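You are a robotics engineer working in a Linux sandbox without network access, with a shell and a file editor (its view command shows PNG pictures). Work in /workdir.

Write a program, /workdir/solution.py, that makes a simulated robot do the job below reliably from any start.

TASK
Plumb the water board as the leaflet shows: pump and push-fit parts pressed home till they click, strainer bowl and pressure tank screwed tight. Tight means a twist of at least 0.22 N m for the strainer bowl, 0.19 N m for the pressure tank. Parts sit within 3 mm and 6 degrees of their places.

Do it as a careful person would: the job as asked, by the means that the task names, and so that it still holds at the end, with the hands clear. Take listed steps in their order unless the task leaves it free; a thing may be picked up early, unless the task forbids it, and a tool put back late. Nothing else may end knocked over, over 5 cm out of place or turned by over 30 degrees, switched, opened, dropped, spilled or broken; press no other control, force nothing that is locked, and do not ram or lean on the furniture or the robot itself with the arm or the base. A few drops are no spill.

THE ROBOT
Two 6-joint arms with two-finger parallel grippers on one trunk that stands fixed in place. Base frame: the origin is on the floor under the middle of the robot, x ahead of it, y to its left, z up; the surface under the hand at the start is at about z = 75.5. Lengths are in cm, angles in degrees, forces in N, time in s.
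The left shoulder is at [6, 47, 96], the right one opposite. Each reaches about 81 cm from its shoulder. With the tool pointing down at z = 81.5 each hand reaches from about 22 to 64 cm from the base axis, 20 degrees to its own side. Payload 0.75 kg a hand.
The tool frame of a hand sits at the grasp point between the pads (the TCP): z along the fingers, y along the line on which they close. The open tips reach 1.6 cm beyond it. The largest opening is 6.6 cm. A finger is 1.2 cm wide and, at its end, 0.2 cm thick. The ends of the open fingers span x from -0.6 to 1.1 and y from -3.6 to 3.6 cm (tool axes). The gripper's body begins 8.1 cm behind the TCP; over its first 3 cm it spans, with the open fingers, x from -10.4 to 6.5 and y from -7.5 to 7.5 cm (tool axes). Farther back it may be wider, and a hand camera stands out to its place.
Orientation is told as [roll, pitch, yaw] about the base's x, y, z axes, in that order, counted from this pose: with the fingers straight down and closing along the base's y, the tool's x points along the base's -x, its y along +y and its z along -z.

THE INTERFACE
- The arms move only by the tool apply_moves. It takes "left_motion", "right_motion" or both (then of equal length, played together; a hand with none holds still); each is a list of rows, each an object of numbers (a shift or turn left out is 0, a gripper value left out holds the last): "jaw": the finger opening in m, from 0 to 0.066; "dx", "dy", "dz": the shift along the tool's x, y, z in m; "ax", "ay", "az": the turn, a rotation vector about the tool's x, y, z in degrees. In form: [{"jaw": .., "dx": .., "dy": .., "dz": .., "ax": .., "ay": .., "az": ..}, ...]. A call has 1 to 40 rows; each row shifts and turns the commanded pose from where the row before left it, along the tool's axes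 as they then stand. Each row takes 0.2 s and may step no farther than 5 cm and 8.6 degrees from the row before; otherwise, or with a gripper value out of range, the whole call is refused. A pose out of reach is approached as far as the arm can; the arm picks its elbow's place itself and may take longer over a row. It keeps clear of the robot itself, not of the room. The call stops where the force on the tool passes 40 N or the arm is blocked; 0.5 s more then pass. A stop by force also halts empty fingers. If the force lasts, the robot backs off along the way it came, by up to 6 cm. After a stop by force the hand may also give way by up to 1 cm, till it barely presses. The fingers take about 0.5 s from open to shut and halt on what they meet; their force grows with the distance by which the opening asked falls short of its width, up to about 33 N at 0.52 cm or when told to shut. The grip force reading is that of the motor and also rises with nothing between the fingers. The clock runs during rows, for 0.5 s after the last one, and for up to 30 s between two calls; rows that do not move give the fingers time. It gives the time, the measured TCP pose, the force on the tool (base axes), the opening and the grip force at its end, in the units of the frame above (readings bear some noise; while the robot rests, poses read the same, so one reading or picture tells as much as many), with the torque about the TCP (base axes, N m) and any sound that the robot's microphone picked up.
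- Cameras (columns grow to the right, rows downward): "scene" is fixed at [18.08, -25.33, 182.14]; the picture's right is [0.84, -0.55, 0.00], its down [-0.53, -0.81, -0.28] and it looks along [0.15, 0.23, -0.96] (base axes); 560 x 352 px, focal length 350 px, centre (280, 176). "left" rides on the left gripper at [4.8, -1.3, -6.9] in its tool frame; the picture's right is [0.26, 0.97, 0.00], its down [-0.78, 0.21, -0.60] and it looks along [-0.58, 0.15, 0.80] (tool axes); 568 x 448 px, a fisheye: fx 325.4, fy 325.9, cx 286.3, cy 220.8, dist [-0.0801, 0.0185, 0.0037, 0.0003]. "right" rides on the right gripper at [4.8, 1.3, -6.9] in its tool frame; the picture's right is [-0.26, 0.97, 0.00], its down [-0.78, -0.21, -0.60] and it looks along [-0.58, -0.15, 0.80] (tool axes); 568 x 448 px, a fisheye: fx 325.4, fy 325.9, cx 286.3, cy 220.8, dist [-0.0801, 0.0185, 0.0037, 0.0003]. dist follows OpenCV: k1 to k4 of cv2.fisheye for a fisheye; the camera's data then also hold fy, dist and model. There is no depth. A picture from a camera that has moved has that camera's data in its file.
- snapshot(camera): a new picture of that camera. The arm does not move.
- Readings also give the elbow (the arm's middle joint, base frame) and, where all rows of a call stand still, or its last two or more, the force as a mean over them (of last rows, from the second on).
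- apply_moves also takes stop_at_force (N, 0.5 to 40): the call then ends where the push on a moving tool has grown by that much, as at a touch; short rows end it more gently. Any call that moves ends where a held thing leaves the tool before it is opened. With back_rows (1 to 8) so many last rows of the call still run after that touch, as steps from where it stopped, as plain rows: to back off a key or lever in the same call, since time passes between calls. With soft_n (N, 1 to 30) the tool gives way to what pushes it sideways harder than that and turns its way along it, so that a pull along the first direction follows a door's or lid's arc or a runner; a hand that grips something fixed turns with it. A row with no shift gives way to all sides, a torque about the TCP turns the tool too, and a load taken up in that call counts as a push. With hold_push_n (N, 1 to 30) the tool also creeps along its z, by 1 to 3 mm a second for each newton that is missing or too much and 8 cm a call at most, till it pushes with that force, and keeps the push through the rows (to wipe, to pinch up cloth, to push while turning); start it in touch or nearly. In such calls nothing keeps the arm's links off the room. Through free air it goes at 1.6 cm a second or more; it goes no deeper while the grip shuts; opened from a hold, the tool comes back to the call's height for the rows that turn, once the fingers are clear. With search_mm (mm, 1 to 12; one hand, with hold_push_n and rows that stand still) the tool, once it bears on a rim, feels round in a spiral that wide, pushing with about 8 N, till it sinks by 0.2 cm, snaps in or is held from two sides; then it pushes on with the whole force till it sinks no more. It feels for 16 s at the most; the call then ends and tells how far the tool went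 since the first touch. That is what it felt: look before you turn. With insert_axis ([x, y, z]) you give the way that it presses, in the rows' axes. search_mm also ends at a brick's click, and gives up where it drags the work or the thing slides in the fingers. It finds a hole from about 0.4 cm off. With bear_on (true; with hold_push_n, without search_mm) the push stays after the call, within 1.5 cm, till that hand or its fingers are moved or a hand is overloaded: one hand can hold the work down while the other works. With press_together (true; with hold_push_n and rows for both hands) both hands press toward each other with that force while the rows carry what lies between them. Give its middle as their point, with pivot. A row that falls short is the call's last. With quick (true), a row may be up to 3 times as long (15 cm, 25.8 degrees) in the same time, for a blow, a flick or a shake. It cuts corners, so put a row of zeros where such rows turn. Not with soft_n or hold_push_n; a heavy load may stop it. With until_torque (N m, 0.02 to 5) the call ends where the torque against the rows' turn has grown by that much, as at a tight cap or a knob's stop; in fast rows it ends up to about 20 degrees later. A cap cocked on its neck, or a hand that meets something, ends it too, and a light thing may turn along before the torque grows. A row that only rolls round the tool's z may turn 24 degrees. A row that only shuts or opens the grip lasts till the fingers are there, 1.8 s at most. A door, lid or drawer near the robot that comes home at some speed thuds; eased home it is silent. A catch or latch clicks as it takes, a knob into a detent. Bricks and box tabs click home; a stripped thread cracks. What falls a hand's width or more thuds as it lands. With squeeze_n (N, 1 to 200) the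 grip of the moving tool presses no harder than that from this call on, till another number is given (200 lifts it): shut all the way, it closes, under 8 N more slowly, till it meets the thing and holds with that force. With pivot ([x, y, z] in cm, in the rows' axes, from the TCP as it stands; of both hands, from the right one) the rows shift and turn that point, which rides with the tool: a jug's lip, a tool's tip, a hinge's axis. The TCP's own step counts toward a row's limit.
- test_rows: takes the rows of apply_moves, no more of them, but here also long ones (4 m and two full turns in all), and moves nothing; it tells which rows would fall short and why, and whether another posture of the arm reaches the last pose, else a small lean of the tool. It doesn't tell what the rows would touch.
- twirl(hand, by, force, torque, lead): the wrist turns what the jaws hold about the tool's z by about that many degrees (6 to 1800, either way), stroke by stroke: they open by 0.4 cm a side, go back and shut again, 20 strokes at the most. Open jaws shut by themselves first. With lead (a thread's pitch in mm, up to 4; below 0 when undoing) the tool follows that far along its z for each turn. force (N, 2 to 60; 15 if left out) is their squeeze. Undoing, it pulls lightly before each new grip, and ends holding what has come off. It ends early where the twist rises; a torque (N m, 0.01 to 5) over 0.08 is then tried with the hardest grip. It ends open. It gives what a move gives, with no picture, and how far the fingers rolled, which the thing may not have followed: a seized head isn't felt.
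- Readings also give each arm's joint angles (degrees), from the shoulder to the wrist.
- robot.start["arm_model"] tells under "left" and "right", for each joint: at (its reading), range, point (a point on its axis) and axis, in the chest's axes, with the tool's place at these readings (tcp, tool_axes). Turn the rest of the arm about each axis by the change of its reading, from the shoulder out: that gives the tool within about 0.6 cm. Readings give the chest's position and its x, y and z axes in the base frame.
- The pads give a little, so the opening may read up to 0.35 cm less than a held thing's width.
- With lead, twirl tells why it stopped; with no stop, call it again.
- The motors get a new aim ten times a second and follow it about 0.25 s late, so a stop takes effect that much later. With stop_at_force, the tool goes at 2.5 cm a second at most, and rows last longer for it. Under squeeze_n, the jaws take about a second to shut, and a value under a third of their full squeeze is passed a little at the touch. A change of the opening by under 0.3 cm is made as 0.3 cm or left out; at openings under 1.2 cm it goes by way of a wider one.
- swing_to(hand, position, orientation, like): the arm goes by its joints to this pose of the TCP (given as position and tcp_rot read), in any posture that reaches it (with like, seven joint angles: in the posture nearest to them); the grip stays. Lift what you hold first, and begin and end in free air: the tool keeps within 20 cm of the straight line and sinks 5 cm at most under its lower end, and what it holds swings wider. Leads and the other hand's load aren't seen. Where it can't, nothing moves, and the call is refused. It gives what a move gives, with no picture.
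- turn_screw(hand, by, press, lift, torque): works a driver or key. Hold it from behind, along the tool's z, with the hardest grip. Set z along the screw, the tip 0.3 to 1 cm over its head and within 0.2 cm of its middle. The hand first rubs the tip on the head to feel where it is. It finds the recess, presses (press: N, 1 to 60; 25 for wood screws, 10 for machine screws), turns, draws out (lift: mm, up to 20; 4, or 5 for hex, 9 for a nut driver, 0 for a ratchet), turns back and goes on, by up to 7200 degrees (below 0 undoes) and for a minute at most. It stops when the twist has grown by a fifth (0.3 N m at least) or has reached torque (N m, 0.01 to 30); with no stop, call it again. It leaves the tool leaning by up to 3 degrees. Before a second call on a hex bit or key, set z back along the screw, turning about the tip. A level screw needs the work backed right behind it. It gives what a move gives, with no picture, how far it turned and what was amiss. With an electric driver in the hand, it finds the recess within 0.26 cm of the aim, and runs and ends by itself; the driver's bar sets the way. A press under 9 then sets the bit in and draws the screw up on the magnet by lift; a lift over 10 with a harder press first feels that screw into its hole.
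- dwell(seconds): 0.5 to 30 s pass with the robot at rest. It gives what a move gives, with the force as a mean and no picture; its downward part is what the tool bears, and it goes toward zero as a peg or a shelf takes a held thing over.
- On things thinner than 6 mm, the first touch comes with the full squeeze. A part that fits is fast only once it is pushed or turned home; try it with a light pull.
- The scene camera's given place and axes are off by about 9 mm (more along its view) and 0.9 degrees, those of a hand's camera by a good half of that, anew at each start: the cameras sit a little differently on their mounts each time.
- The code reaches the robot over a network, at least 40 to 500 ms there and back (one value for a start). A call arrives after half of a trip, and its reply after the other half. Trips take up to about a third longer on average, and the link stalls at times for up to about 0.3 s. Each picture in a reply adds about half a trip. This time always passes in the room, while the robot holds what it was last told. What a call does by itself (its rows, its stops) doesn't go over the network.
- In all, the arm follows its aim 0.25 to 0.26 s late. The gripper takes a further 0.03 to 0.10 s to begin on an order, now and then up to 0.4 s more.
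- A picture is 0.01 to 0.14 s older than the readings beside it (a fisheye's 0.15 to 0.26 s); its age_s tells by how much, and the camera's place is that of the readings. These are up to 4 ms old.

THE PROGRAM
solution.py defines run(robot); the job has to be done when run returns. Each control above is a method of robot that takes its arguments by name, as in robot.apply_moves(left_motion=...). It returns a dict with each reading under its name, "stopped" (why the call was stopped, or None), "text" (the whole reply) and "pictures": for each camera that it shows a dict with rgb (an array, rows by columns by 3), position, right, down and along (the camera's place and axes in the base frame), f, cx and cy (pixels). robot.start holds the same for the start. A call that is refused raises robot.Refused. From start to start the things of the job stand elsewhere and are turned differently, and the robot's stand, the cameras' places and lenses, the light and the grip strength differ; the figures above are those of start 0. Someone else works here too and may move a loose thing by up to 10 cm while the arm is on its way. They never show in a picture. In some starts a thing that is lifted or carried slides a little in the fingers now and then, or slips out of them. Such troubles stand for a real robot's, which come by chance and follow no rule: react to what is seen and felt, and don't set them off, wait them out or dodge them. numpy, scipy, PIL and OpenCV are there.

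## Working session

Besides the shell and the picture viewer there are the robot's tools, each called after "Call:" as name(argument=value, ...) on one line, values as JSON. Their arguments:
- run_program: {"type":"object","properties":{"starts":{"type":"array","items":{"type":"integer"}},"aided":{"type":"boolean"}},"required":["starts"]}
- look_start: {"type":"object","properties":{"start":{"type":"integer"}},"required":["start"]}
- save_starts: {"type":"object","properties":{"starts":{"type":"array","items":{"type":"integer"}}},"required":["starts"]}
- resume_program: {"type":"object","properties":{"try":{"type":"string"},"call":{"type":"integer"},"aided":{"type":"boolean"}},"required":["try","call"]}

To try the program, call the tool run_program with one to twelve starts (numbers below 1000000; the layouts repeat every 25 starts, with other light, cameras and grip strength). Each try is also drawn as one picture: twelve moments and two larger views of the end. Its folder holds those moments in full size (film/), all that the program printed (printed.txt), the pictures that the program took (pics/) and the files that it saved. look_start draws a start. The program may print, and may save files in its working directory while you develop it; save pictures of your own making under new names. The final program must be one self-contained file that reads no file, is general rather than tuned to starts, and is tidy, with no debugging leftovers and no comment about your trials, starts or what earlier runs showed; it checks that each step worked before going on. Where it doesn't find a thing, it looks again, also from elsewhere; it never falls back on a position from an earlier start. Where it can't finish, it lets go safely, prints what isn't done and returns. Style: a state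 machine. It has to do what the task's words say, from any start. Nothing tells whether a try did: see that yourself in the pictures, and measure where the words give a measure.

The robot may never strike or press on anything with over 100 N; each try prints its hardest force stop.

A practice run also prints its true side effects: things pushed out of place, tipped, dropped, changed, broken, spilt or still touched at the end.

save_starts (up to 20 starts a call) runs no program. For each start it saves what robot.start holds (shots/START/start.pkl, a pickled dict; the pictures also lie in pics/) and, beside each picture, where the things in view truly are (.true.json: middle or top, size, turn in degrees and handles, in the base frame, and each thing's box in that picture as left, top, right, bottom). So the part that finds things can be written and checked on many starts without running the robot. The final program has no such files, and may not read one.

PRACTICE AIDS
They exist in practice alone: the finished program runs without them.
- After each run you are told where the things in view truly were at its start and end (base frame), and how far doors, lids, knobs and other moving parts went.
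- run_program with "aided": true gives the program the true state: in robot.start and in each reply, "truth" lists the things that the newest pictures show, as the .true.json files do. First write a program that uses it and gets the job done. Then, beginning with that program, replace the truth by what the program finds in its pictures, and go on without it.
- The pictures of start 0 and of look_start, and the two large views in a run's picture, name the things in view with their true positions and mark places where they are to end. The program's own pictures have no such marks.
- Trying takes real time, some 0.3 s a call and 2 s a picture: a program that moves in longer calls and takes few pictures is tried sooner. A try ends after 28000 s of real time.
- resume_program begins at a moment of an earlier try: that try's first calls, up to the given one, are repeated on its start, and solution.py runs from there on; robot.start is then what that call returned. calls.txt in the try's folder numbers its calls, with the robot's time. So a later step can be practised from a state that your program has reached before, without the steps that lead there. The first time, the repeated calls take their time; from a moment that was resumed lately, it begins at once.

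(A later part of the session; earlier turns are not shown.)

```bash
cd /workdir && cat src/60_eyes* src/62_find*
```

```text
# ---------------------------------------------------------------- looking and calibrating

CAMERA = stiffness(0.25, 0.1)            # how well a calibrated arm knows its camera's pose


def best_pose(view, body, others, poses, blur, samples=160):
    """Scores of a stack of poses of the body, judged by the edges that it shows at its own pose."""
    outline = Outline(view, body, others, hidden_by_hand=False)
    if len(outline) < 8:
        return np.zeros(len(poses))
    outline.thin(samples)
    return np.concatenate([edge_scores(outline, view.project(carry(chunk, outline.local)), blur)
                           for chunk in np.array_split(poses, len(poses) // 500 + 1)])


def grid(*axes):
    return np.array(list(itertools.product(*axes)), float)


def steps(reach, size):
    return np.arange(-round(reach / size), round(reach / size) + 1) * size


class Eyes:
    """Takes pictures, and learns from them where the cameras and the hands truly are."""

    def __init__(self, rig):
        self.rig = rig
        self.board = Body('board', board_shape())
        self.sightings = []

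    def view(self, arm):
        """A new picture of an arm's camera, placed by the arm's calibration."""
        view = View(self.rig.robot.snapshot(camera=arm.side)['pictures'][arm.side])
        arm.joints = arm.nominal_joints(view.pose @ inverse(arm.stated_mount))
        arm.follow()
        other = self.rig.other(arm)
        view.arm, view.joints, view.width = arm, arm.joints, arm.width
        view.beside = finger_bodies(other.tool, other.width) + [Body('palm', PALM, other.tool)]
        self.place(view)
        return view

    @staticmethod
    def place(view, camera=None):
        arm = view.arm
        view.pose = arm.forward(view.joints) @ arm.mount if camera is None else camera
        view.hand = finger_bodies(view.pose @ inverse(arm.mount), view.width) + view.beside

    @staticmethod
    def fit_mount(arm, views):
        """Corrects a camera's place on its hand by the outline of the open fingers, which stay dark in all views."""
        light = np.percentile([view.rgb.mean(-1) for view in views], 75, axis=0)
        clear = np.clip((light / np.median(light) - 0.35) / 0.45, 0, 1)[..., None]
        view, fingers = copy.copy(views[0]), finger_bodies(np.eye(4), OPEN)
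        view.rgb, view.blurred = clear * WOOD + (1 - clear) * BLACK, {}
        view.pose, view.hand = arm.stated_mount, []
        shifts = translations(grid(steps(1.4, 0.14), steps(1.4, 0.14), steps(1.5, 0.3)))
        scores = sum(best_pose(view, finger, fingers, inverse(shifts) @ finger.pose, 6, 60) for finger in fingers)
        view.pose = shifts[scores.argmax()] @ arm.stated_mount
        fit = Fit([view], fingers, {view: stiffness(0.35, 0.4)}, anchors={view: arm.stated_mount})
        trace('mount', fit=fit, step=offset(arm.stated_mount, view.pose))
        if min(fit.support(finger)[0] for finger in fingers) < 0.6:
            raise Trouble(f'the {arm.side} camera did not see its fingers')
        arm.mount = view.pose

    def find_board(self, view):
        """Searches the whole working area for the board."""
        board, found = self.board, []
        board.pose = shift(48, 0, BOARD_TOP)
        places = translations(grid(48 + steps(12, 1), steps(22, 1), [BOARD_TOP]))
        tip = view.arm.forward(view.joints)[:3, 3]
        poses = np.concatenate([turn_about(tip, Z, yaw) @ places for yaw in steps(8, 4)])
        scores = best_pose(view, board, [], poses, 7)
        for _ in range(5):
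            board.pose = poses[scores.argmax()]
            scores[norm(poses[:, :3, 3] - board.position) < 2.5] = 0
            fit = Fit([view], [board], {board: stiffness(3, 1.5)}, spreads=(16, 10, 6, 3, 1.5))
            found.append((fit.support()[1] * (fit.support()[0] > 0.55), board.pose))
        count, seen = max(found, key=lambda item: item[0])
        board.pose = shift(*seen[:2, 3], BOARD_TOP) @ turn(Z, heading(seen[:3, 0]))
        if count < 100:
            board.pose = None
            return False
        self.place(view, board.pose @ inverse(seen) @ view.pose)
        return self.sight(view, 0)

    def sight(self, view, doubt):
        """Notes where the camera is by the board, to calibrate the arm by. It may be off by doubt degrees."""
        if len(Outline(view, self.board, [])) < 150:
            return False
        if doubt:
            tip = view.arm.forward(view.joints)[:3, 3]
            turns = grid(steps(doubt, 1.2), steps(doubt, 1.2), steps(1.3 * doubt, 2))
            poses = np.tile(np.eye(4), (len(turns), 1, 1))
            poses[:, :3, :3] = Rotation.from_rotvec(turns, degrees=True).as_matrix()
            poses = shift(tip) @ poses @ shift(-tip)
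            scores = best_pose(view, self.board, [], poses @ self.board.pose, 5) - 2e-4 * dot(turns, turns)
            self.place(view, inverse(poses[scores.argmax()]) @ view.pose)
        fit = Fit([view], [self.board], {view: stiffness(2, 1)}, self.rig.bodies,
                  spreads=(12, 7, 4, 2, 1.3) if doubt else (5, 2.5, 1.3))
        share, count = fit.support()
        if share < 0.55 or count < 50:
            return False
        self.note(view, fit.seen)
        return True

    def note(self, view, information):
        floor = np.linalg.inv(stiffness(0.1, 0.04))
        information = np.linalg.solve(np.eye(6) + information @ floor, information)
        self.sightings.append((view.arm, view.joints, inverse(self.board.pose) @ view.pose,
                               (information + information.T) / 2))

    def calibrate(self, move_board):
        """Finds the errors of both arms, and the board's place, that best explain all sightings."""
        arms, size = self.rig.arms, len(ERROR_SPREAD)
        spread = np.r_[ERROR_SPREAD, ERROR_SPREAD, np.full(3, 10 if move_board else 1e-4)]
        owners, joints, cameras, informations = (np.array(column) for column in zip(*self.sightings))

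        def board_at(x):
            return nudged(self.board.pose, np.r_[0, 0, x[-1], x[-3:-1], 0])

        def misses(x):
            expected = np.zeros(cameras.shape)
            for arm, error in zip(arms, x[:2 * size].reshape(2, size)):
                expected[owners == arm] = arm.forward(joints[owners == arm], error) @ arm.mount
            return offset(expected, board_at(x) @ cameras)

        x = np.r_[arms[0].error, arms[1].error, 0, 0, 0]
        for _ in range(4 if move_board else 1):
            here = misses(x)
            jacobian = np.stack([(misses(x + 1e-3 * e) - here) / 1e-3 for e in np.eye(len(x))], -1)
            weights = informations / np.sqrt(1 + np.einsum('ni,nij,nj->n', here, informations, here) / 12)[:, None, None]
            matrix = np.einsum('nia,nij,njb->ab', jacobian, weights, jacobian, optimize=True) + np.diag(spread ** -2)
            x = x - np.linalg.solve(matrix, np.einsum('nia,nij,nj->a', jacobian, weights, here) + x / spread ** 2)
        arms[0].error, arms[1].error = x[:2 * size].reshape(2, size)
        self.board.pose = board_at(x)
        return misses(np.r_[x[:-3], 0, 0, 0])

    def orient(self, views):
        """Finds the board and calibrates both arms by a first round of views."""
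        for arm in self.rig.arms:
            self.fit_mount(arm, [view for view in views if view.arm is arm])
        for view in views:
            self.place(view)
        central = sorted(views, key=lambda view: norm(view.on_level(view.centre, BOARD_TOP) - (50, 0, BOARD_TOP)))
        if not any(self.find_board(view) for view in central[:8]):
            raise Trouble('the board was not found')
        for final in (False, True):
            for view in central:
                known = sum(sighting[0] is view.arm for sighting in self.sightings)
                self.place(view)
                if self.sight(view, 0 if final else 6 if known < 3 else 2.4) and not final:
                    self.calibrate(True)
            if not final:
                self.sightings = []
        if min(sum(sighting[0] is arm for sighting in self.sightings) for arm in self.rig.arms) < 3:
            raise Trouble('a camera saw too little of the board')
        self.calibrate(True)
        for view in views:
            self.place(view)

    def anchor(self, view):
        """Places a close view by the board; tells whether enough of the board showed."""
        start = view.pose
        fit = Fit([view], [self.board], {view: stiffness(0.6, 0.3)}, self.rig.bodies, spreads=(12, 6, 3, 1.5))
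        share, count = fit.support()
        trace('anchor', fit=fit, step=offset(start, view.pose))
        if share < 0.5 or count < 25:
            self.place(view)
            return False
        self.place(view, view.pose)
        self.note(view, fit.seen)
        return True

    def spot(self, part, views, options, doubt):
        """Fits the part from the best of these optional poses on; tells the share of its edges that were found."""
        start, others = part.pose, [body for body in self.rig.bodies if body is not part]
        misses = norm(carry(options, part.shape.marks) - carry(start, part.shape.marks)).mean(1)
        scores = sum(best_pose(view, part, [*others, *view.hand], options, 4, 100) for view in views) / len(views)
        part.pose = options[(scores - 0.03 * misses).argmax()]
        fit = Fit(views, [part], {part: doubt}, others, spreads=(8, 4, 2.5, 1.5), anchors={part: start})
        share, count = fit.support()
        trace('spot', fit=fit, step=offset(start, part.pose))
        return share * count / (count + 5)

    def spot_standing(self, part, view, reach):
        """Corrects the pose of a part that is at rest within reach of where it is believed to be."""
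        middle = part.middle
        yaws = steps(12 * reach, 6) if part.folds or abs(part.pose[2, 2]) < 0.95 else [0]
        options = np.concatenate([translations(grid(steps(reach, reach / 8), steps(reach, reach / 8), [0]))
                                  @ turn_about(middle, Z, yaw) @ part.pose for yaw in yaws])
        tilt = 3 if part.leans else 0.3
        return self.spot(part, [view], options, tied(part, shift(middle), (tilt, tilt, 10), (reach, reach, 0.35)))

    def spot_held(self, arm, views, hand, reach):
        """Corrects the grip by which the arm holds its load. hand is where the tool truly is."""
        part, pads = arm.load, hand @ shift(PAD)
        part.pose = hand @ inverse(arm.grip)
        slides = translations(grid(steps(reach, reach / 5), [0], steps(reach, reach / 5)))
        options = np.concatenate([pads @ slides @ turn(Y, swung) @ inverse(pads) @ part.pose for swung in steps(20 * reach, 4)])
        hinge = frame(part.pose[:3, :3] @ arm.handle.axis, hand[:3, 1], pads[:3, 3])
        share = self.spot(part, views, options, tied(part, hinge, (0.8, 6 * reach, 10 * reach), (0.4 * reach, 0.1, 0.4 * reach)))
        if share > part.faint:
            arm.grip = inverse(part.pose) @ hand
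        arm.follow()
        return share
# ---------------------------------------------------------------- finding things

CELL, CORNER, CELLS = 0.6, np.array([18.0, -78.0, TABLE + 0.2]), (120, 260, 16)


def resting_poses(part):
    """The ways in which a part can rest on a level surface, with its middle over the origin."""
    points, tilts = part.shape.edges(part.shape.middle + 1000 * Y)[0] - part.shape.middle, np.arange(-2, 183, 2)
    poses = []
    for spin in np.arange(0, 360 / part.folds, 90) if part.folds else [0]:
        turns = turn(Y, tilts) @ turn(Z, spin)
        heights = -carry(turns, points)[..., 2].min(1)
        for k in range(1, len(tilts) - 1):
            stable = heights[k] <= heights[max(k - 5, 0):k + 6].min()
            if stable and (spin == 0 or 0 < tilts[k] < 180) and not (part.two_ended and tilts[k] > 170):
                poses.append((heights[k], shift(0, 0, heights[k]) @ turns[k] @ shift(-part.shape.middle)))
    lowest = min(height for height, _ in poses)
    return [rest for k, (height, rest) in enumerate(poses) if k == 0 or height < 1.5 * lowest]


def swatches(body, count=40):
    """Points spread just under a body's upper surface, and their colours."""
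    spots = np.c_[grid(*2 * [np.linspace(-1, 1, 41) * body.shape.reach]), np.zeros(41 * 41)]
    found = []
    for way in [Z] + [unit(Z + side) for side in (X, Y, -X, -Y)]:
        eye = body.middle + 100 * way
        rays = unit(carry(frame(way, X + Y, body.middle), spots) - eye)
        depth, colour, _, index = cast([body], eye, rays)
        found.append(np.c_[eye + rays[index == 0] * (depth[index == 0, None] + 0.3), colour[index == 0]])
    found = np.vstack(found)
    return np.hsplit(found[np.random.default_rng(0).choice(len(found), count)], 2)


def alike(tones, wanted, paler=1.0, richer=1.0):
    """How much each tone is like the wanted one, or a paler or richer shade of it, from 0 to 1."""
    hues, hue = tones[..., 1:], wanted[..., 1:]
    miss = hues - hue * np.clip(dot(hues, hue) / (dot(hue, hue) + 1e-6), paler, richer)[..., None]
    spread = 0.14 + 0.15 * norm(hue - tone(WOOD)[1:])
    return np.exp(-0.5 * (dot(miss, miss) / spread ** 2 + ((tones[..., 0] - wanted[..., 0]) / 0.45) ** 2))


class Survey:
    """A set of views, searched for things that aren't among the known bodies."""

    def __init__(self, views, known):
        self.views, self.known, self.volumes = views, known, {}

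    def evidence(self):
        """For each view: its tones, how unexplained they are, the cells that it sees and their pixels."""
        centres, evidence = CORNER + CELL * np.indices(CELLS).reshape(3, -1).T, []
        for view in self.views:
            columns, rows = view.size // 3
            pixels = grid(np.arange(rows), np.arange(columns))[:, ::-1] * 3 + 1
            rays = view.rays(pixels)
            depth, colour, trust, index = cast([*self.known, *view.hand], view.position, rays)
            tones = tone(cv2.resize(view.rgb[:3 * rows, :3 * columns], (columns, rows), interpolation=cv2.INTER_AREA))
            tones, level = tones.reshape(-1, 3), (view.on_level(pixels, TABLE) - CORNER) / CELL
            wood = (index < 0) & ((level > 0) & (level < CELLS))[:, :2].all(1) & (norm(tones - tone(WOOD)) < 0.7)
            if wood.sum() > 100:
                tones = tones - np.median(tones[wood], 0) + tone(WOOD)
            at = view.project(centres)
            cells = np.flatnonzero(view.shows(at))
            at = (at[cells] // 3).astype(np.int32) @ np.array([1, columns], np.int32)
            free = norm(centres[cells] - view.position) < depth[at] + 0.5
            evidence.append((tones, 1 - alike(tones, tone(colour)), cells[free].astype(np.int32), at[free]))
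        return evidence

    def volume(self, colour):
        """For each cell, how well the views agree that something new of this colour stands out there."""
        if colour not in self.volumes:
            total, count = np.zeros(np.prod(CELLS), np.float32), np.full(np.prod(CELLS), 0.5, np.float32)
            for tones, new, cells, at in self.evidence:
                total[cells] += (alike(tones, tone(colour), 0.7, 1.5) * new)[at]
                count[cells] += 1
            agreed = (total / count).reshape(CELLS)
            self.volumes[colour] = (agreed - cv2.blur(agreed, (25, 25))).ravel()
        return self.volumes[colour]

    def guesses(self, part, count):
        """The poses at rest at which the part's colours agree best with the views."""
        places = np.indices(CELLS[:2]).reshape(2, -1).T
        places = places[(np.abs(CORNER[:2] + CELL * places - self.known[0].position[:2] - (7, 0)) < (27, 60)).all(1)]
        spots = np.c_[CORNER[:2] + CELL * places, np.full(len(places), TABLE + 0.5)]
        levels = np.full(len(places), TABLE)
        for body in self.known:
            if body.name in ('board', 'rack', 'holder'):
                levels[body.distance(spots, 1.0) < 0] = body.position[2]
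        strides = np.array([CELLS[1] * CELLS[2], CELLS[2], 1])
        starts = places @ strides[:2] + np.round((levels - TABLE) / CELL).astype(int)
        chosen = []
        for rest in resting_poses(part):
            points, colours = swatches(Body('guess', part.shape, rest))
            low = points[:, 2] < 7
            volumes = [self.volume(tuple(colour)) for colour in colours[low]]
            weights = np.minimum(norm(tone(colours[low]) - tone(WOOD)), 1) ** 2
            found, yaws = [], np.arange(0, 360, 15) if part.folds or abs(rest[2, 2]) < 0.99 else [0]
            for yaw in yaws:
                jumps = np.maximum(np.round((carry(turn(Z, yaw), points[low]) - 0.2 * Z) / CELL), (-99, -99, 0)).astype(int)
                scores = np.average([volume.take(starts + jump, mode='clip')
                                     for volume, jump in zip(volumes, jumps @ strides)], 0, weights)
                for _ in range(3 if len(yaws) > 1 else 20):
                    best = scores.argmax()
                    found.append((scores[best], shift(*spots[best, :2], levels[best]) @ turn(Z, yaw) @ rest))
                    scores[norm(spots - spots[best]) < 2] = -1
            chosen += [item for item in sorted(found, key=lambda item: -item[0])[:24] if self.is_free(part, item[1])]
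        best = max([score for score, _ in chosen], default=0)
        judged = [self.glance(part, guess, score / best) for score, guess in chosen if score > 0.25 * best]
        chosen = []
        for _, guess in sorted(judged, key=lambda item: -item[0]):
            if len(chosen) < count and all(unlikeness(part, guess, other) > 0.3 * part.shape.reach for other in chosen):
                chosen.append(guess)
        return chosen

    def is_free(self, part, guess):
        marks = carry(guess, part.shape.marks)
        return all(np.mean(body.distance(marks, 0.0) < -0.4) < 0.1 for body in self.known)

    def glance(self, part, guess, colours):
        """A quick rating of a guess by its edges, and the guess shifted to where they agree best."""
        part.pose = guess
        poses = translations(grid(steps(0.6, 0.2), steps(0.6, 0.2), [0])) @ guess
        scores = sum((best_pose(view, part, [], poses, 2.5, 50) for view in self.showing(part)[:3]), np.zeros(len(poses)))
        return scores.max() / 3 + 0.2 * colours, poses[scores.argmax()]

    def showing(self, body):
        """The views that show the body past the fingers, the nearest first."""
        marks, shown = carry(body.pose, body.shape.marks[:12]), []
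        for view in sorted(self.views, key=lambda view: norm(view.position - body.middle)):
            inside = view.shows(view.project(marks))
            if len(shown) < 8 and inside.mean() > 0.3:
                clear = cast(view.hand, view.position, unit(marks - view.position))[0] > norm(marks - view.position)
                shown += [view] * bool((inside & clear).mean() > 0.4)
        return shown

    def nearest(self, body, count):
        """The views that show most of the body's edges."""
        return sorted(self.showing(body), key=lambda view: -Outline(view, body, self.known).weights.sum())[:count]

    def check(self, body, guess, doubt):
        """Fits the body from the guess on; tells the share of its edges that were found."""
        body.pose = guess
        views = [copy.copy(view) for view in self.nearest(body, 4)]
        fit = Fit(views, [body], {body: doubt} | dict.fromkeys(views, CAMERA), self.known, spreads=(8, 4, 2.5, 1.5))
        share, count = fit.support()
        return share * count / (count + 5), body.pose

    def find_stand(self, stand, around):
        """Searches the neighbourhood of a pose for one of the big things that stay on the table."""
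        stand.pose = around
        poses = np.concatenate([translations(grid(steps(12, 0.8), steps(12, 0.8), [0])) @ around @ turn(Z, yaw)
                                for yaw in steps(20, 4)])
        scores, found = sum(best_pose(view, stand, self.known, poses, 6, 100) for view in self.nearest(stand, 3)), []
        for _ in range(3):
            guess = poses[np.argmax(scores)]
            scores = scores * (norm(poses[:, :3, 3] - guess[:3, 3]) > 2)
            found.append(self.check(stand, guess, stiffness((0.05, 0.05, 4), (1, 1, 0.05))))
        share, stand.pose = max(found, key=lambda item: item[0])
        return share

    def find_part(self, part):
        """Tries the part wherever its colours show; tells the share of its edges at the best place."""
        found = [(*self.check(part, guess, stiffness((5, 5, 12), (0.8, 0.8, 0.3))), guess) for guess in self.guesses(part, 4)]
        share, leaning, guess = max(found, key=lambda item: item[0], default=(0, None, None))
        if leaning is not None:
            upright = swing(carry(leaning, part.shape.middle), leaning[:3, :3] @ guess[2, :3], Z) @ leaning
            part.leans = self.check(part, upright, stiffness((0.2, 0.2, 12), (0.8, 0.8, 0.3)))[0] < share - 0.06
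        if part.leans or leaning is None:
            part.pose = leaning
        return share


def unlikeness(part, a, b):
    """How far the part's ends lie apart between two poses, apart from turns that don't show."""
    ends = part.shape.middle + part.shape.reach * np.array([Z, -Z, X * (part.folds == 1), Y * (part.folds == 1)])
    gap = norm(carry(a, ends) - carry(b, ends)).max()
    return max(gap, part.shape.reach * norm(np.cross(a[:3, 1], b[:3, 1]))) if part.folds == 2 else gap


def homes(part, rack, holder):
    """The poses in which the two stands keep a part."""
    colour = part.name.split()[0]
    places = {'ring': (rack, -4.5, 0.5, 0.8, 0), 'bowl': (rack, -11.5, 4, 0, 0), 'tank': (holder, 4, -4, -1, 0),
              'long link': (holder, -6, 0, -1.7, 0), 'short link': (holder, 3.25, 4.5, -1.7, 90),
              f'{colour} riser': (rack, 3.5, {'blue': -5.2, 'red': 5.2}.get(colour, 0), -1.8, 0),
              f'{colour} valve': (rack, 11.5, {'red': -5.2, 'green': 5.2}.get(colour, 0), 0, 0)}
    if part.name not in places:
        return []
    stand, x, y, z, yaw = places[part.name]
    return [stand.pose @ shift(x, y, z) @ turn(Z, yaw)]
```

```bash
cd /workdir && cat src/40_fit*; cat dev/wrap.py dev/exp.py dev/S.py dev/ed.py dev/build.py; cat tmp/p2.py; cat tmp/lg.sh tmp/f.py tmp/ld.py
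```

```text
# ---------------------------------------------------------------- pictures and model fitting

TONE_AXES = np.array([[1 / 3, 1 / 3, 1 / 3], [1.0, -1.0, 0.0], [-0.7, -0.7, 1.4]]).T


def tone(rgb):
    """Log brightness and two log colour ratios; differences of these don't depend on the light."""
    return np.log(np.asarray(rgb, np.float32) + 14) @ TONE_AXES.astype(np.float32)


class View:
    """A picture with its lens and the pose of its camera."""

    def __init__(self, picture):
        self.rgb = np.ascontiguousarray(picture['rgb'][..., :3])
        self.pose = frame(picture['along'], picture['down'], picture['position'])
        self.focal = np.array([picture['f'], picture.get('fy', picture['f'])], float)
        self.centre = np.array([picture['cx'], picture['cy']], float)
        self.dist = np.array(picture['dist']) if picture.get('model') == 'fisheye' else None
        self.size = np.array(self.rgb.shape[1::-1])
        self.hand, self.blurred = [], {}

    @property
    def position(self):
        return self.pose[:3, 3]

    def _bend(self, theta):
        if self.dist is None:
            return np.tan(np.minimum(theta, 1.5))
        return theta * np.polyval(np.r_[self.dist[::-1], 1], np.minimum(theta, 1.4) ** 2)

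    def project(self, points):
        local = (points - self.position) @ self.pose[:3, :3]
        radius = np.hypot(local[..., 0], local[..., 1]) + 1e-9
        scale = self._bend(np.arctan2(radius, local[..., 2])) / radius
        return local[..., :2] * scale[..., None] * self.focal + self.centre

    def rays(self, pixels):
        flat = (pixels - self.centre) / self.focal
        radius = norm(flat) + 1e-9
        angles = np.linspace(0, 1.4, 400)
        theta = np.interp(radius, self._bend(angles), angles)
        local = np.concatenate([flat * (np.sin(theta) / radius)[..., None], np.cos(theta)[..., None]], -1)
        return local @ self.pose[:3, :3].T

    def shows(self, pixels, margin=4):
        inside = ((pixels > margin) & (pixels < self.size - 1 - margin)).all(-1)
        return inside & (norm(pixels - self.centre) < 0.97 * self.focal[0] - margin)

    def sample(self, pixels, image=None):
        grid = pixels.reshape(-1, pixels.shape[-2], 2).astype(np.float32)
        image = self.rgb.astype(np.float32) if image is None else image
        values = cv2.remap(image, grid, None, cv2.INTER_LINEAR, borderMode=cv2.BORDER_REPLICATE)
        return values.reshape(pixels.shape[:-1] + image.shape[2:])

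    def tones(self, blur):
        if blur not in self.blurred:
            self.blurred = {blur: cv2.GaussianBlur(tone(self.rgb), (0, 0), blur * 0.6)}
        return self.blurred[blur]

    def on_level(self, pixels, z):
        """Where the rays through these pixels meet the height z."""
        rays = self.rays(pixels)
        return self.position + rays * ((z - self.position[2]) / np.minimum(rays[..., 2], -1e-3))[..., None]


class Outline:
    """The edges of a body that should show in a view, with the colours on their two sides."""

    def __init__(self, view, body, others, hidden_by_hand=True):
        self.view, self.body = view, body
        scene = [body] + [b for b in [*others, *view.hand * hidden_by_hand] if b is not body and b.pose is not None]
        local, tangents, steps, trust = body.shape.edges(carry(inverse(body.pose), view.position))
        points = carry(body.pose, local)
        pixels = view.project(points)
        along = (view.project(points + 0.01 * tangents @ body.pose[:3, :3].T) - pixels) * 100
        normals = unit(along)[:, ::-1] * (1, -1)
        weights = trust * np.minimum(norm(along) * steps / 5, 1)
        keep = np.flatnonzero(view.shows(pixels) & (weights > 0.02))
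        probes = pixels[keep] + np.array([0, -1.0, 1.0])[:, None, None] * normals[keep]
        rays = view.rays(probes)
        rays[0] = unit(points[keep] - view.position)
        depth, colour, backing, index = cast(scene, view.position, rays.reshape(-1, 3))
        tones = tone(colour.reshape(3, -1, 3)[1:])
        own = index.reshape(3, -1)[1:] == 0
        good = ((depth[:len(keep)] > norm(points[keep] - view.position) - 0.03) & own.any(0)
                & (norm(tones[0] - tones[1]) > 0.12) & (backing.reshape(3, -1)[1:] >= 0).all(0))
        keep = keep[good]
        self.local, self.normals, self.weights = local[keep], normals[keep], weights[keep]
        self.tones, self.own = tones[:, good], own[:, good]

    def __len__(self):
        return len(self.local)

    def thin(self, count):
        """Keeps about so many samples, of equal weight."""
        total = np.cumsum(self.weights)
        keep = np.searchsorted(total, (np.arange(count) + 0.5) / count * total[-1])
        keep, self.weights = np.unique(keep, return_counts=True)
        self.local, self.normals = self.local[keep], self.normals[keep]
        self.tones, self.own = self.tones[:, keep], self.own[:, keep]

    def points(self):
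        return carry(self.body.pose, self.local)

    def likeness(self, before, after):
        """How well the tones on the two sides of an edge agree with the model, from 0 to 1."""
        expected = self.tones[0] - self.tones[1]
        size = norm(expected)
        seen = before - after
        strength = dot(seen, expected / size[:, None])
        score = np.clip(strength / np.clip(0.4 * size, 0.1, 0.45), 0, 1) * (strength / (norm(seen) + 1e-6)) ** 2
        for side, tones, own in zip((before, after), self.tones, self.own):
            spread = np.where(own, 0.35, 0.7) + 0.3 * norm(tones[:, 1:])
            score = score * np.exp(-0.5 * (norm(side[..., 1:] - tones[:, 1:]) / spread) ** 2)
        return score

    def search(self, reach):
        """Finds the candidate edges on a line across each sample."""
        self.pixels = self.view.project(self.points())
        steps = np.arange(-reach - 3, reach + 4.0)
        line = self.pixels + steps[:, None, None] * self.normals
        sideways = self.normals[:, ::-1] * (1, -1)
        profile = self.view.sample(np.stack([line - sideways, line, line + sideways])).mean(0)
        tones = tone(profile)
        score = self.likeness((tones[:-6] + 2 * tones[1:-5]) / 3, (2 * tones[5:-1] + tones[6:]) / 3)
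        slope = norm(2 * (profile[3:-1] - profile[1:-3]) + 0.5 * (profile[4:] - profile[:-4]))
        left, here, right = slope[:-2], slope[1:-1], slope[2:]
        fine = 0.5 * (left - right) / np.minimum(left - 2 * here + right, -1e-6)
        self.offsets = steps[3:-3, None] + np.clip(fine, -0.5, 0.5)
        self.scores = np.where((here >= left) & (here > right) & self.view.shows(line[3:-3], 2), score, 0)

    def match(self, spread):
        """Residual in pixels, weight and gradient by the point's position, for each sample."""
        points = self.points()
        pixels = self.view.project(points)
        misses = self.offsets - dot(pixels - self.pixels, self.normals)
        merit = self.scores * np.exp(-0.5 * (misses / spread) ** 2)
        best = merit.argmax(0), np.arange(len(self))
        gradient = dot(self.view.project(points + 0.01 * np.eye(3)[:, None]) - pixels, self.normals).T * 100
        share = merit[best] / (merit.sum(0) + 0.15)
        self.found = np.minimum(2 * merit[best], 1)
        return misses[best], self.weights * share, gradient, points


class Fit:
    """Moves free cameras and bodies till the models' edges lie on the pictures' edges.

    free maps each thing to the information matrix that ties it to the pose it starts from.
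    """

    def __init__(self, views, bodies, free, others=(), spreads=(10, 5, 2.5, 1.3), anchors=None):
        self.things = list(free)
        self.anchors = {thing: thing.pose.copy() for thing in free} | (anchors or {})
        self.free = free
        scene = list(bodies) + [b for b in others if b not in bodies]
        for spread in spreads:
            self.outlines = [Outline(view, body, scene) for view in views for body in bodies
                             if view in free or body in free]
            self.outlines = [o for o in self.outlines if len(o)]
            for outline in self.outlines:
                outline.search(int(2 * spread) + 2)
            for factor in (1, 0.85, 0.7, 0.7):
                self._step(max(spread * factor, 1.2))

    def _step(self, spread):
        size = 6 * len(self.things)
        self.seen, pull = np.zeros((size, size)), np.zeros(size)
        for outline in self.outlines:
            misses, weights, gradient, points = outline.match(spread)
            jacobian = np.zeros((len(outline), size))
            for thing, sign in ((outline.body, 1), (outline.view, -1)):
                if thing in self.free:
                    at = 6 * self.things.index(thing)
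                    jacobian[:, at:at + 3] = sign * np.radians(np.cross(points - thing.position, gradient))
                    jacobian[:, at + 3:at + 6] = sign * gradient
            weighted = jacobian.T * weights / (0.8 * spread) ** 2
            self.seen += weighted @ jacobian
            pull += weighted @ misses
        self.information = self.seen.copy()
        for i, thing in enumerate(self.things):
            block = slice(6 * i, 6 * i + 6)
            self.information[block, block] += self.free[thing]
            pull[block] += self.free[thing] @ offset(thing.pose, self.anchors[thing])
        for thing, step in zip(self.things, np.linalg.solve(self.information, pull).reshape(-1, 6)):
            thing.pose = nudged(thing.pose, step)

    def support(self, body=None, view=None):
        """Share of the expected edges that were found, and the number found."""
        chosen = [o for o in self.outlines if body in (None, o.body) and view in (None, o.view)]
        found = sum(o.weights @ o.found for o in chosen)
        return found / (sum(o.weights.sum() for o in chosen) + 1e-6), found

    def covariance(self, thing):
        at = 6 * self.things.index(thing)
        return np.linalg.inv(self.information)[at:at + 6, at:at + 6]


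def edge_scores(outline, pixels, blur):
    """Mean likeness of the outline at each of a stack of pixel positions."""
    image = outline.view.tones(blur)
    sides = [outline.view.sample(pixels + side * blur * outline.normals, image) for side in (-1, 1)]
    score = outline.likeness(*sides) * outline.view.shows(pixels)
    return score @ outline.weights / outline.weights.sum()
"""dev wrapper: logging, pictures, checkpoints"""
import S
from S import *
from tru import poses_from
class Rec:
    def __init__(s,robot,n=0):
        s._r=robot; s.start=robot.start; s.Refused=robot.Refused; s.n=n; s.last=robot.start; s.truth=None; s.f=open('moves.txt','w')
    def __getattr__(s,name):
        def f(**kw):
            r=getattr(s._r,name)(**kw); s.n+=1
            if name!='snapshot': s.last=r
            if r.get('truth'): s.truth=r['truth']
            if name=='apply_moves':
                h='left' if 'left_motion' in kw else 'right'
                s.f.write(f"{s.n} {h} {len(kw.get(h+'_motion',[]))} t{r['time']} {r[h+'_position']} F{r[h+'_contact_force']} T{r[h+'_ft_torque']} w{r[h+'_width']} g{r[h+'_gripper_force']} {r['stopped']} "+str({k:v for k,v in r.items() if not k.startswith(('left_','right_','chest')) and k not in('text','time','pictures','stopped','truth')})+'\n'); s.f.flush()
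            return r
        return f
LOG=[None]; JOB=[None]; NP=[0]
def fmt(v):
    if isinstance(v,(float,np.floating)): return f'{v:.2f}'
    if isinstance(v,np.ndarray): return '['+' '.join(f'{x:.2f}' for x in v.ravel())+']'
    return str(v)
def trace(*words,**k):
    job=JOB[0]; fit=k.pop('fit',None)
    if fit is not None:
        sh,c=fit.support(); k=dict(share=sh,n=int(c),**k); NP[0]+=1; k['pic']=NP[0]
        if words[0]=='spot' and job.rig.robot.truth: k['err']=versus(job,fit.things[0])
        vs=list(dict.fromkeys(o.view for o in fit.outlines))
        if vs: os.makedirs('fits',exist_ok=True); cv2.imwrite(f'fits/{NP[0]:03d}.jpg',tile([draw(v,fit.outlines,1.5,text=f'{NP[0]} {v.arm.side} {words[0]} {fit.support(view=v)[0]:.2f}') for v in vs],len(vs))[...,::-1].copy())
    LOG[0].write(f'{job.rig.robot.n:4d} '+' '.join(map(fmt,words))+' '+' '.join(f'{a}={fmt(b)}' for a,b in k.items())+'\n'); LOG[0].flush()
S.trace=trace
def dump(job,state):
    r=job.rig.robot; job.rig.robot=None
    keep=[(p,p.__dict__.pop('grips',None)) for p in job.parts]
    os.makedirs('ck',exist_ok=True); pickle.dump((job,state),open(f'ck/{r.n}.pkl','wb'))
    job.rig.robot=r
    for p,g in keep:
        if g is not None: p.grips=g
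def begin(robot,cls,ck=None):
    LOG[0]=open('log.txt','w')
    if ck is None: job=cls(Rec(robot)); state='survey'
    else:
        run,n=ck; job,state=pickle.load(open(f'/workdir/runs/{run}/ck/{n}.pkl','rb')); job.__class__=cls; job.rig.robot=Rec(robot,n)
        for p,q in zip(job.parts,make_parts()):
            for a,v in q.__dict__.items():
                if a not in('pose','fitted','leans','threaded','setbacks') or not hasattr(p,a): setattr(p,a,v)
        job.board.shape=board_shape(); job.__dict__.setdefault('trouble',None)
    JOB[0]=job
    return job,state
def start_no(): return int(os.getcwd().split('start')[-1])
def quick(robot,cls):
    """skips the survey if an earlier run of this start has one"""
    import glob
    for f in sorted(glob.glob(f'/workdir/runs/*_start{start_no()}/ck/42.pkl'))[::-1]:
        run=f.split('/')[3]
        if int(run[:3])<30: continue
        job,state=begin(robot,cls,(run,42)); job.rig.robot.n=0
        for arm in job.rig.arms:
            arm.read(robot.start); arm.aim,arm.aim_known=arm.joints+arm.lag(arm.joints),False
        job.rig.robot.n=1000
        return job,'choose'
    return begin(robot,cls)
def enter(job,state):
    dump(job,state.__name__); trace('==',state.__name__,job.part and job.part.name,t=float(job.rig.robot.last['time']),cpu=time.process_time(),real=time.strftime('%H:%M:%S'))
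def truth_of(job,name):
    return [(t['centre'],t['tilt'],t['yaw']) for t in job.rig.robot.truth or [] if name in t['name']]
def versus(job,part):
    out=[]
    for t in job.rig.robot.truth or []:
        if part.name.split()[-1] in t['name']:
            c=carry(part.pose,{'pump':(0,.45,0)}.get(part.name,(-.75*('valve' in part.name),0,0))+t['size'][2]/2*Z)
            out.append((norm(c-t['centre']),fmt(c-t['centre'])+f" tilt {angle(part.pose[:3,2],Z):.1f}/{t['tilt']}"))
    return min(out)[1] if out else '-'
from wrap import *
import wrap as W, resource
class J(Job): pass
def run(robot):
    job,state=begin(robot,J); state=getattr(job,state)
    W.enter(job,state); state=job.step(state); W.enter(job,state)
    for p in job.parts: trace(p.name,None if p.pose is None else p.middle,p.leans)
    print(resource.getrusage(0).ru_maxrss//1000,'MB',[p.name for p in job.parts if p.pose is None])
import os; os.environ['OPENBLAS_NUM_THREADS']='1'
import glob as _g
for _f in sorted(_g.glob('/workdir/src/*.py')): exec(compile(open(_f).read(),_f,'exec'))
import pickle,json,time,sys
from geo import save,tile,start,truth,calls
np.set_printoptions(precision=2,suppress=True,linewidth=200)
def draw(view,outlines,s=1,crop=None,flip=True,text=None):
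    im=cv2.resize(view.rgb,None,fx=s,fy=s,interpolation=cv2.INTER_CUBIC)
    for o in outlines:
        if o.view is not view: continue
        f=getattr(o,'found',np.ones(len(o)))
        for p,k in zip(view.project(o.points()),f):
            cv2.circle(im,tuple(int(v) for v in ((p+.5)*s-.5)*16),16 if s>1.5 else 8,(0,255,0) if k>.5 else (255,0,255),-1,cv2.LINE_AA,4)
    if crop is not None:
        c,r=crop; c=np.clip(c,r,view.size-r); im=im[int((c[1]-r)*s):int((c[1]+r)*s),int((c[0]-r)*s):int((c[0]+r)*s)]
    if flip and view.dist is not None: im=im[::-1,::-1].copy()
    if text is not None: cv2.putText(im,str(text),(4,18),0,.55,(255,255,0),2)
    return im
def render(view,bodies,step=1):
    u,v=np.meshgrid(np.arange(0,view.size[0],step),np.arange(0,view.size[1],step))
    d,c,t,i=cast(bodies+view.hand,view.position,view.rays(np.stack([u,v],-1).reshape(-1,2).astype(float)))
    return c.reshape(u.shape+(3,)).astype(np.uint8)
def sub(path,old,new,count=1):
    p='/workdir/src/'+path.replace('.py','')+'.py' if not path.startswith('/') else path
    s=open(p).read()
    assert old in s,(path,old)
    assert count!=1 or s.count(old)==1,(path,s.count(old),old)
    open(p,'w').write(s.replace(old,new))
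def between(path,first,last,new):
    """replace from the start of first up to (not including) last"""
    p='/workdir/src/'+path.replace('.py','')+'.py' if not path.startswith('/') else path
    s=open(p).read(); i=s.index(first); j=s.index(last,i+1) if last else len(s)
    open(p,'w').write(s[:i]+new+s[j:])
import glob,sys,os
def text(): return '\n\n'.join(open(f).read().rstrip('\n')+'\n' for f in sorted(glob.glob('/workdir/src/*.py')))
if __name__=='__main__': open(sys.argv[1] if len(sys.argv)>1 else '/workdir/solution.py','w').write(text())
from ld import *
import glob
PARTS=make_parts()
def tru(s):
    T={}
    for c in ('scene','left','right'):
        for t in json.load(open(glob.glob(f'shots/{s}/pics/*{c}.true.json')[0]))['things']: T[(t['name'],tuple(t['centre']))]=t
    return list(T.values())
def snap(job):
    for p in job.parts:
        if p.pose is None or p.leans: continue
        low=carry(p.pose,p.shape.edges(p.shape.middle+1000*Y)[0])[:,2].min()
        levels=np.array([74,76.2,77.0,74.5,74.4,75.2] if abs(p.pose[2,2])>.9 and ('link' in p.name or 'riser' in p.name or p.name in('ring','tank')) else [74,76.2])
        if p.name=='ring': levels=np.array([77.0])
        p.pose=shift(0,0,levels[np.abs(levels-low).argmin()]-low)@p.pose
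def scene(s):
    f=sorted(g for g in glob.glob(f'runs/*_start{s}/ck/42.pkl') if int(g[5:8])>=33)
    if f:
        job=pickle.load(open(f[-1],'rb'))[0]
    elif s<12:
        rig,e,V,T=pickle.load(open(f'tmp/sv{s}.pkl','rb')); b=e.board; F=pickle.load(open(f'tmp/fd{s}.pkl','rb'))
        job=J.__new__(J); job.rig,job.eyes,job.board,job.planner,job.parts=rig,e,b,Planner(rig,b),make_parts()
        for p in job.parts: p.pose=F.get(p.name)
        rig.bodies=[b,Body('wall',wall_shape(),b.pose),Body('rack',rack_shape(),F['rack']),Body('holder',holder_shape(),F['holder']),Body('leaflet',leaflet_shape(),F['leaflet'])]+job.parts
        for a in rig.arms: a.joints=HOME.copy()
    else: return None
    job.rig.bodies[1].shape=wall_shape()
    for p,q in zip(job.parts,PARTS):
        for a,v in q.__dict__.items():
            if a not in('pose','fitted','leans','threaded','setbacks'): setattr(p,a,v)
        p.grips=q.grips
    snap(job)
    return job
def views_of(job,d):
    out=[]
    for f in sorted(glob.glob(d+'/pics/*.png'))[3:]:
        side=f[:-4].split('_')[-1]; c=json.load(open(f[:-3]+'json')); c['rgb']=cv2.imread(f)[...,::-1].copy()
        v=View(c); arm=getattr(job.rig,side); v.arm=arm; v.joints=arm.nominal_joints(v.pose@inverse(arm.stated_mount)); v.width=6.6; v.beside=[]; Eyes.place(v); out.append(v)
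    return out
if __name__=='__main__':
  for s in eval(sys.argv[1]):
    job=scene(s)
    if job is None: continue
    rig,e,pl=job.rig,job.eyes,job.planner; out=[]; t=time.process_time()
    for p in job.parts:
        try:
            if p.pose is None: raise Trouble
            arm,g,h=pl.pick_for(p); c=pl.pick_costs(arm,p,Grips(p,g[None],[h]))[0]; w=pl.way_on(arm,p,g,h,pl.seat_costs(p))
            gap=rig.gaps(arm.balls(arm.solve(p.pose@g),min(h.diameter+h.play,OPEN)),[p])
            o=f"{p.name[:7]}:{arm.side[0]}{'*' if h.play<1 else ''}{'FPS'[h.use]} d{h.diameter:.1f} {c:.0f}/{angle((p.pose@g)[:3,2],-Z):.0f} g{gap:.2f} {w.kind}{w.cost:.0f}"
            if w.kind=='fix':
                o+=f'/{angle(g[:3,2],-Z):.0f}'
                if w.cost+c<12: o=None
            if w.kind=='pass': o+=f'/{angle(p.grips.poses[w.index][:3,2],-Z):.0f}'
            if w.kind=='lay': o+=f'@{carry(inverse(e.board.pose),w.place[:3,3])[:2].round()}t{angle(w.place[:3,2],Z):.0f}'
            if o: out.append(o)
        except Trouble as x: out.append(f'{p.name} FAIL')
        p.pose=e.board.pose@p.seat
    print(s,e.board.position[:2].round(),'t%.0f'%(time.process_time()-t),' | '.join(out),flush=True)
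#!/bin/bash
# usage: lg.sh RUN [from] [to]
awk -v a=${2:-0} -v b=${3:-999999} '$1>=a && $1<=b' /workdir/runs/$1*/log.txt | grep -v "^ *[0-9]* \(settle\|creep\|anchor\) " | sed 's/ share=/ /; s/ step=/ /; s/\b0\.\([0-9]\)/.\1/g'
import sys,cv2,numpy as np
sys.path.insert(0,'dev'); from geo import tile
run=sys.argv[1]; sc=float(sys.argv[3]) if len(sys.argv)>3 else .6
ims=[]
for n in eval(sys.argv[2]):
    im=cv2.imread(f'runs/{run}/fits/{n:03d}.jpg')
    ims+=[cv2.resize(x,None,fx=sc,fy=sc,interpolation=cv2.INTER_AREA) for x in np.hsplit(im,im.shape[1]//852)]
cv2.imwrite('tmp/a.png',tile(ims,int(sys.argv[4]) if len(sys.argv)>4 else 3))
import sys; sys.path.insert(0,'dev')
from wrap import *
import types; m=types.ModuleType('exp'); sys.modules['exp']=m
class J(Job): pass
m.J=J
def load(run,n): return pickle.load(open(f'runs/{run}/ck/{n}.pkl','rb'))[0]
```

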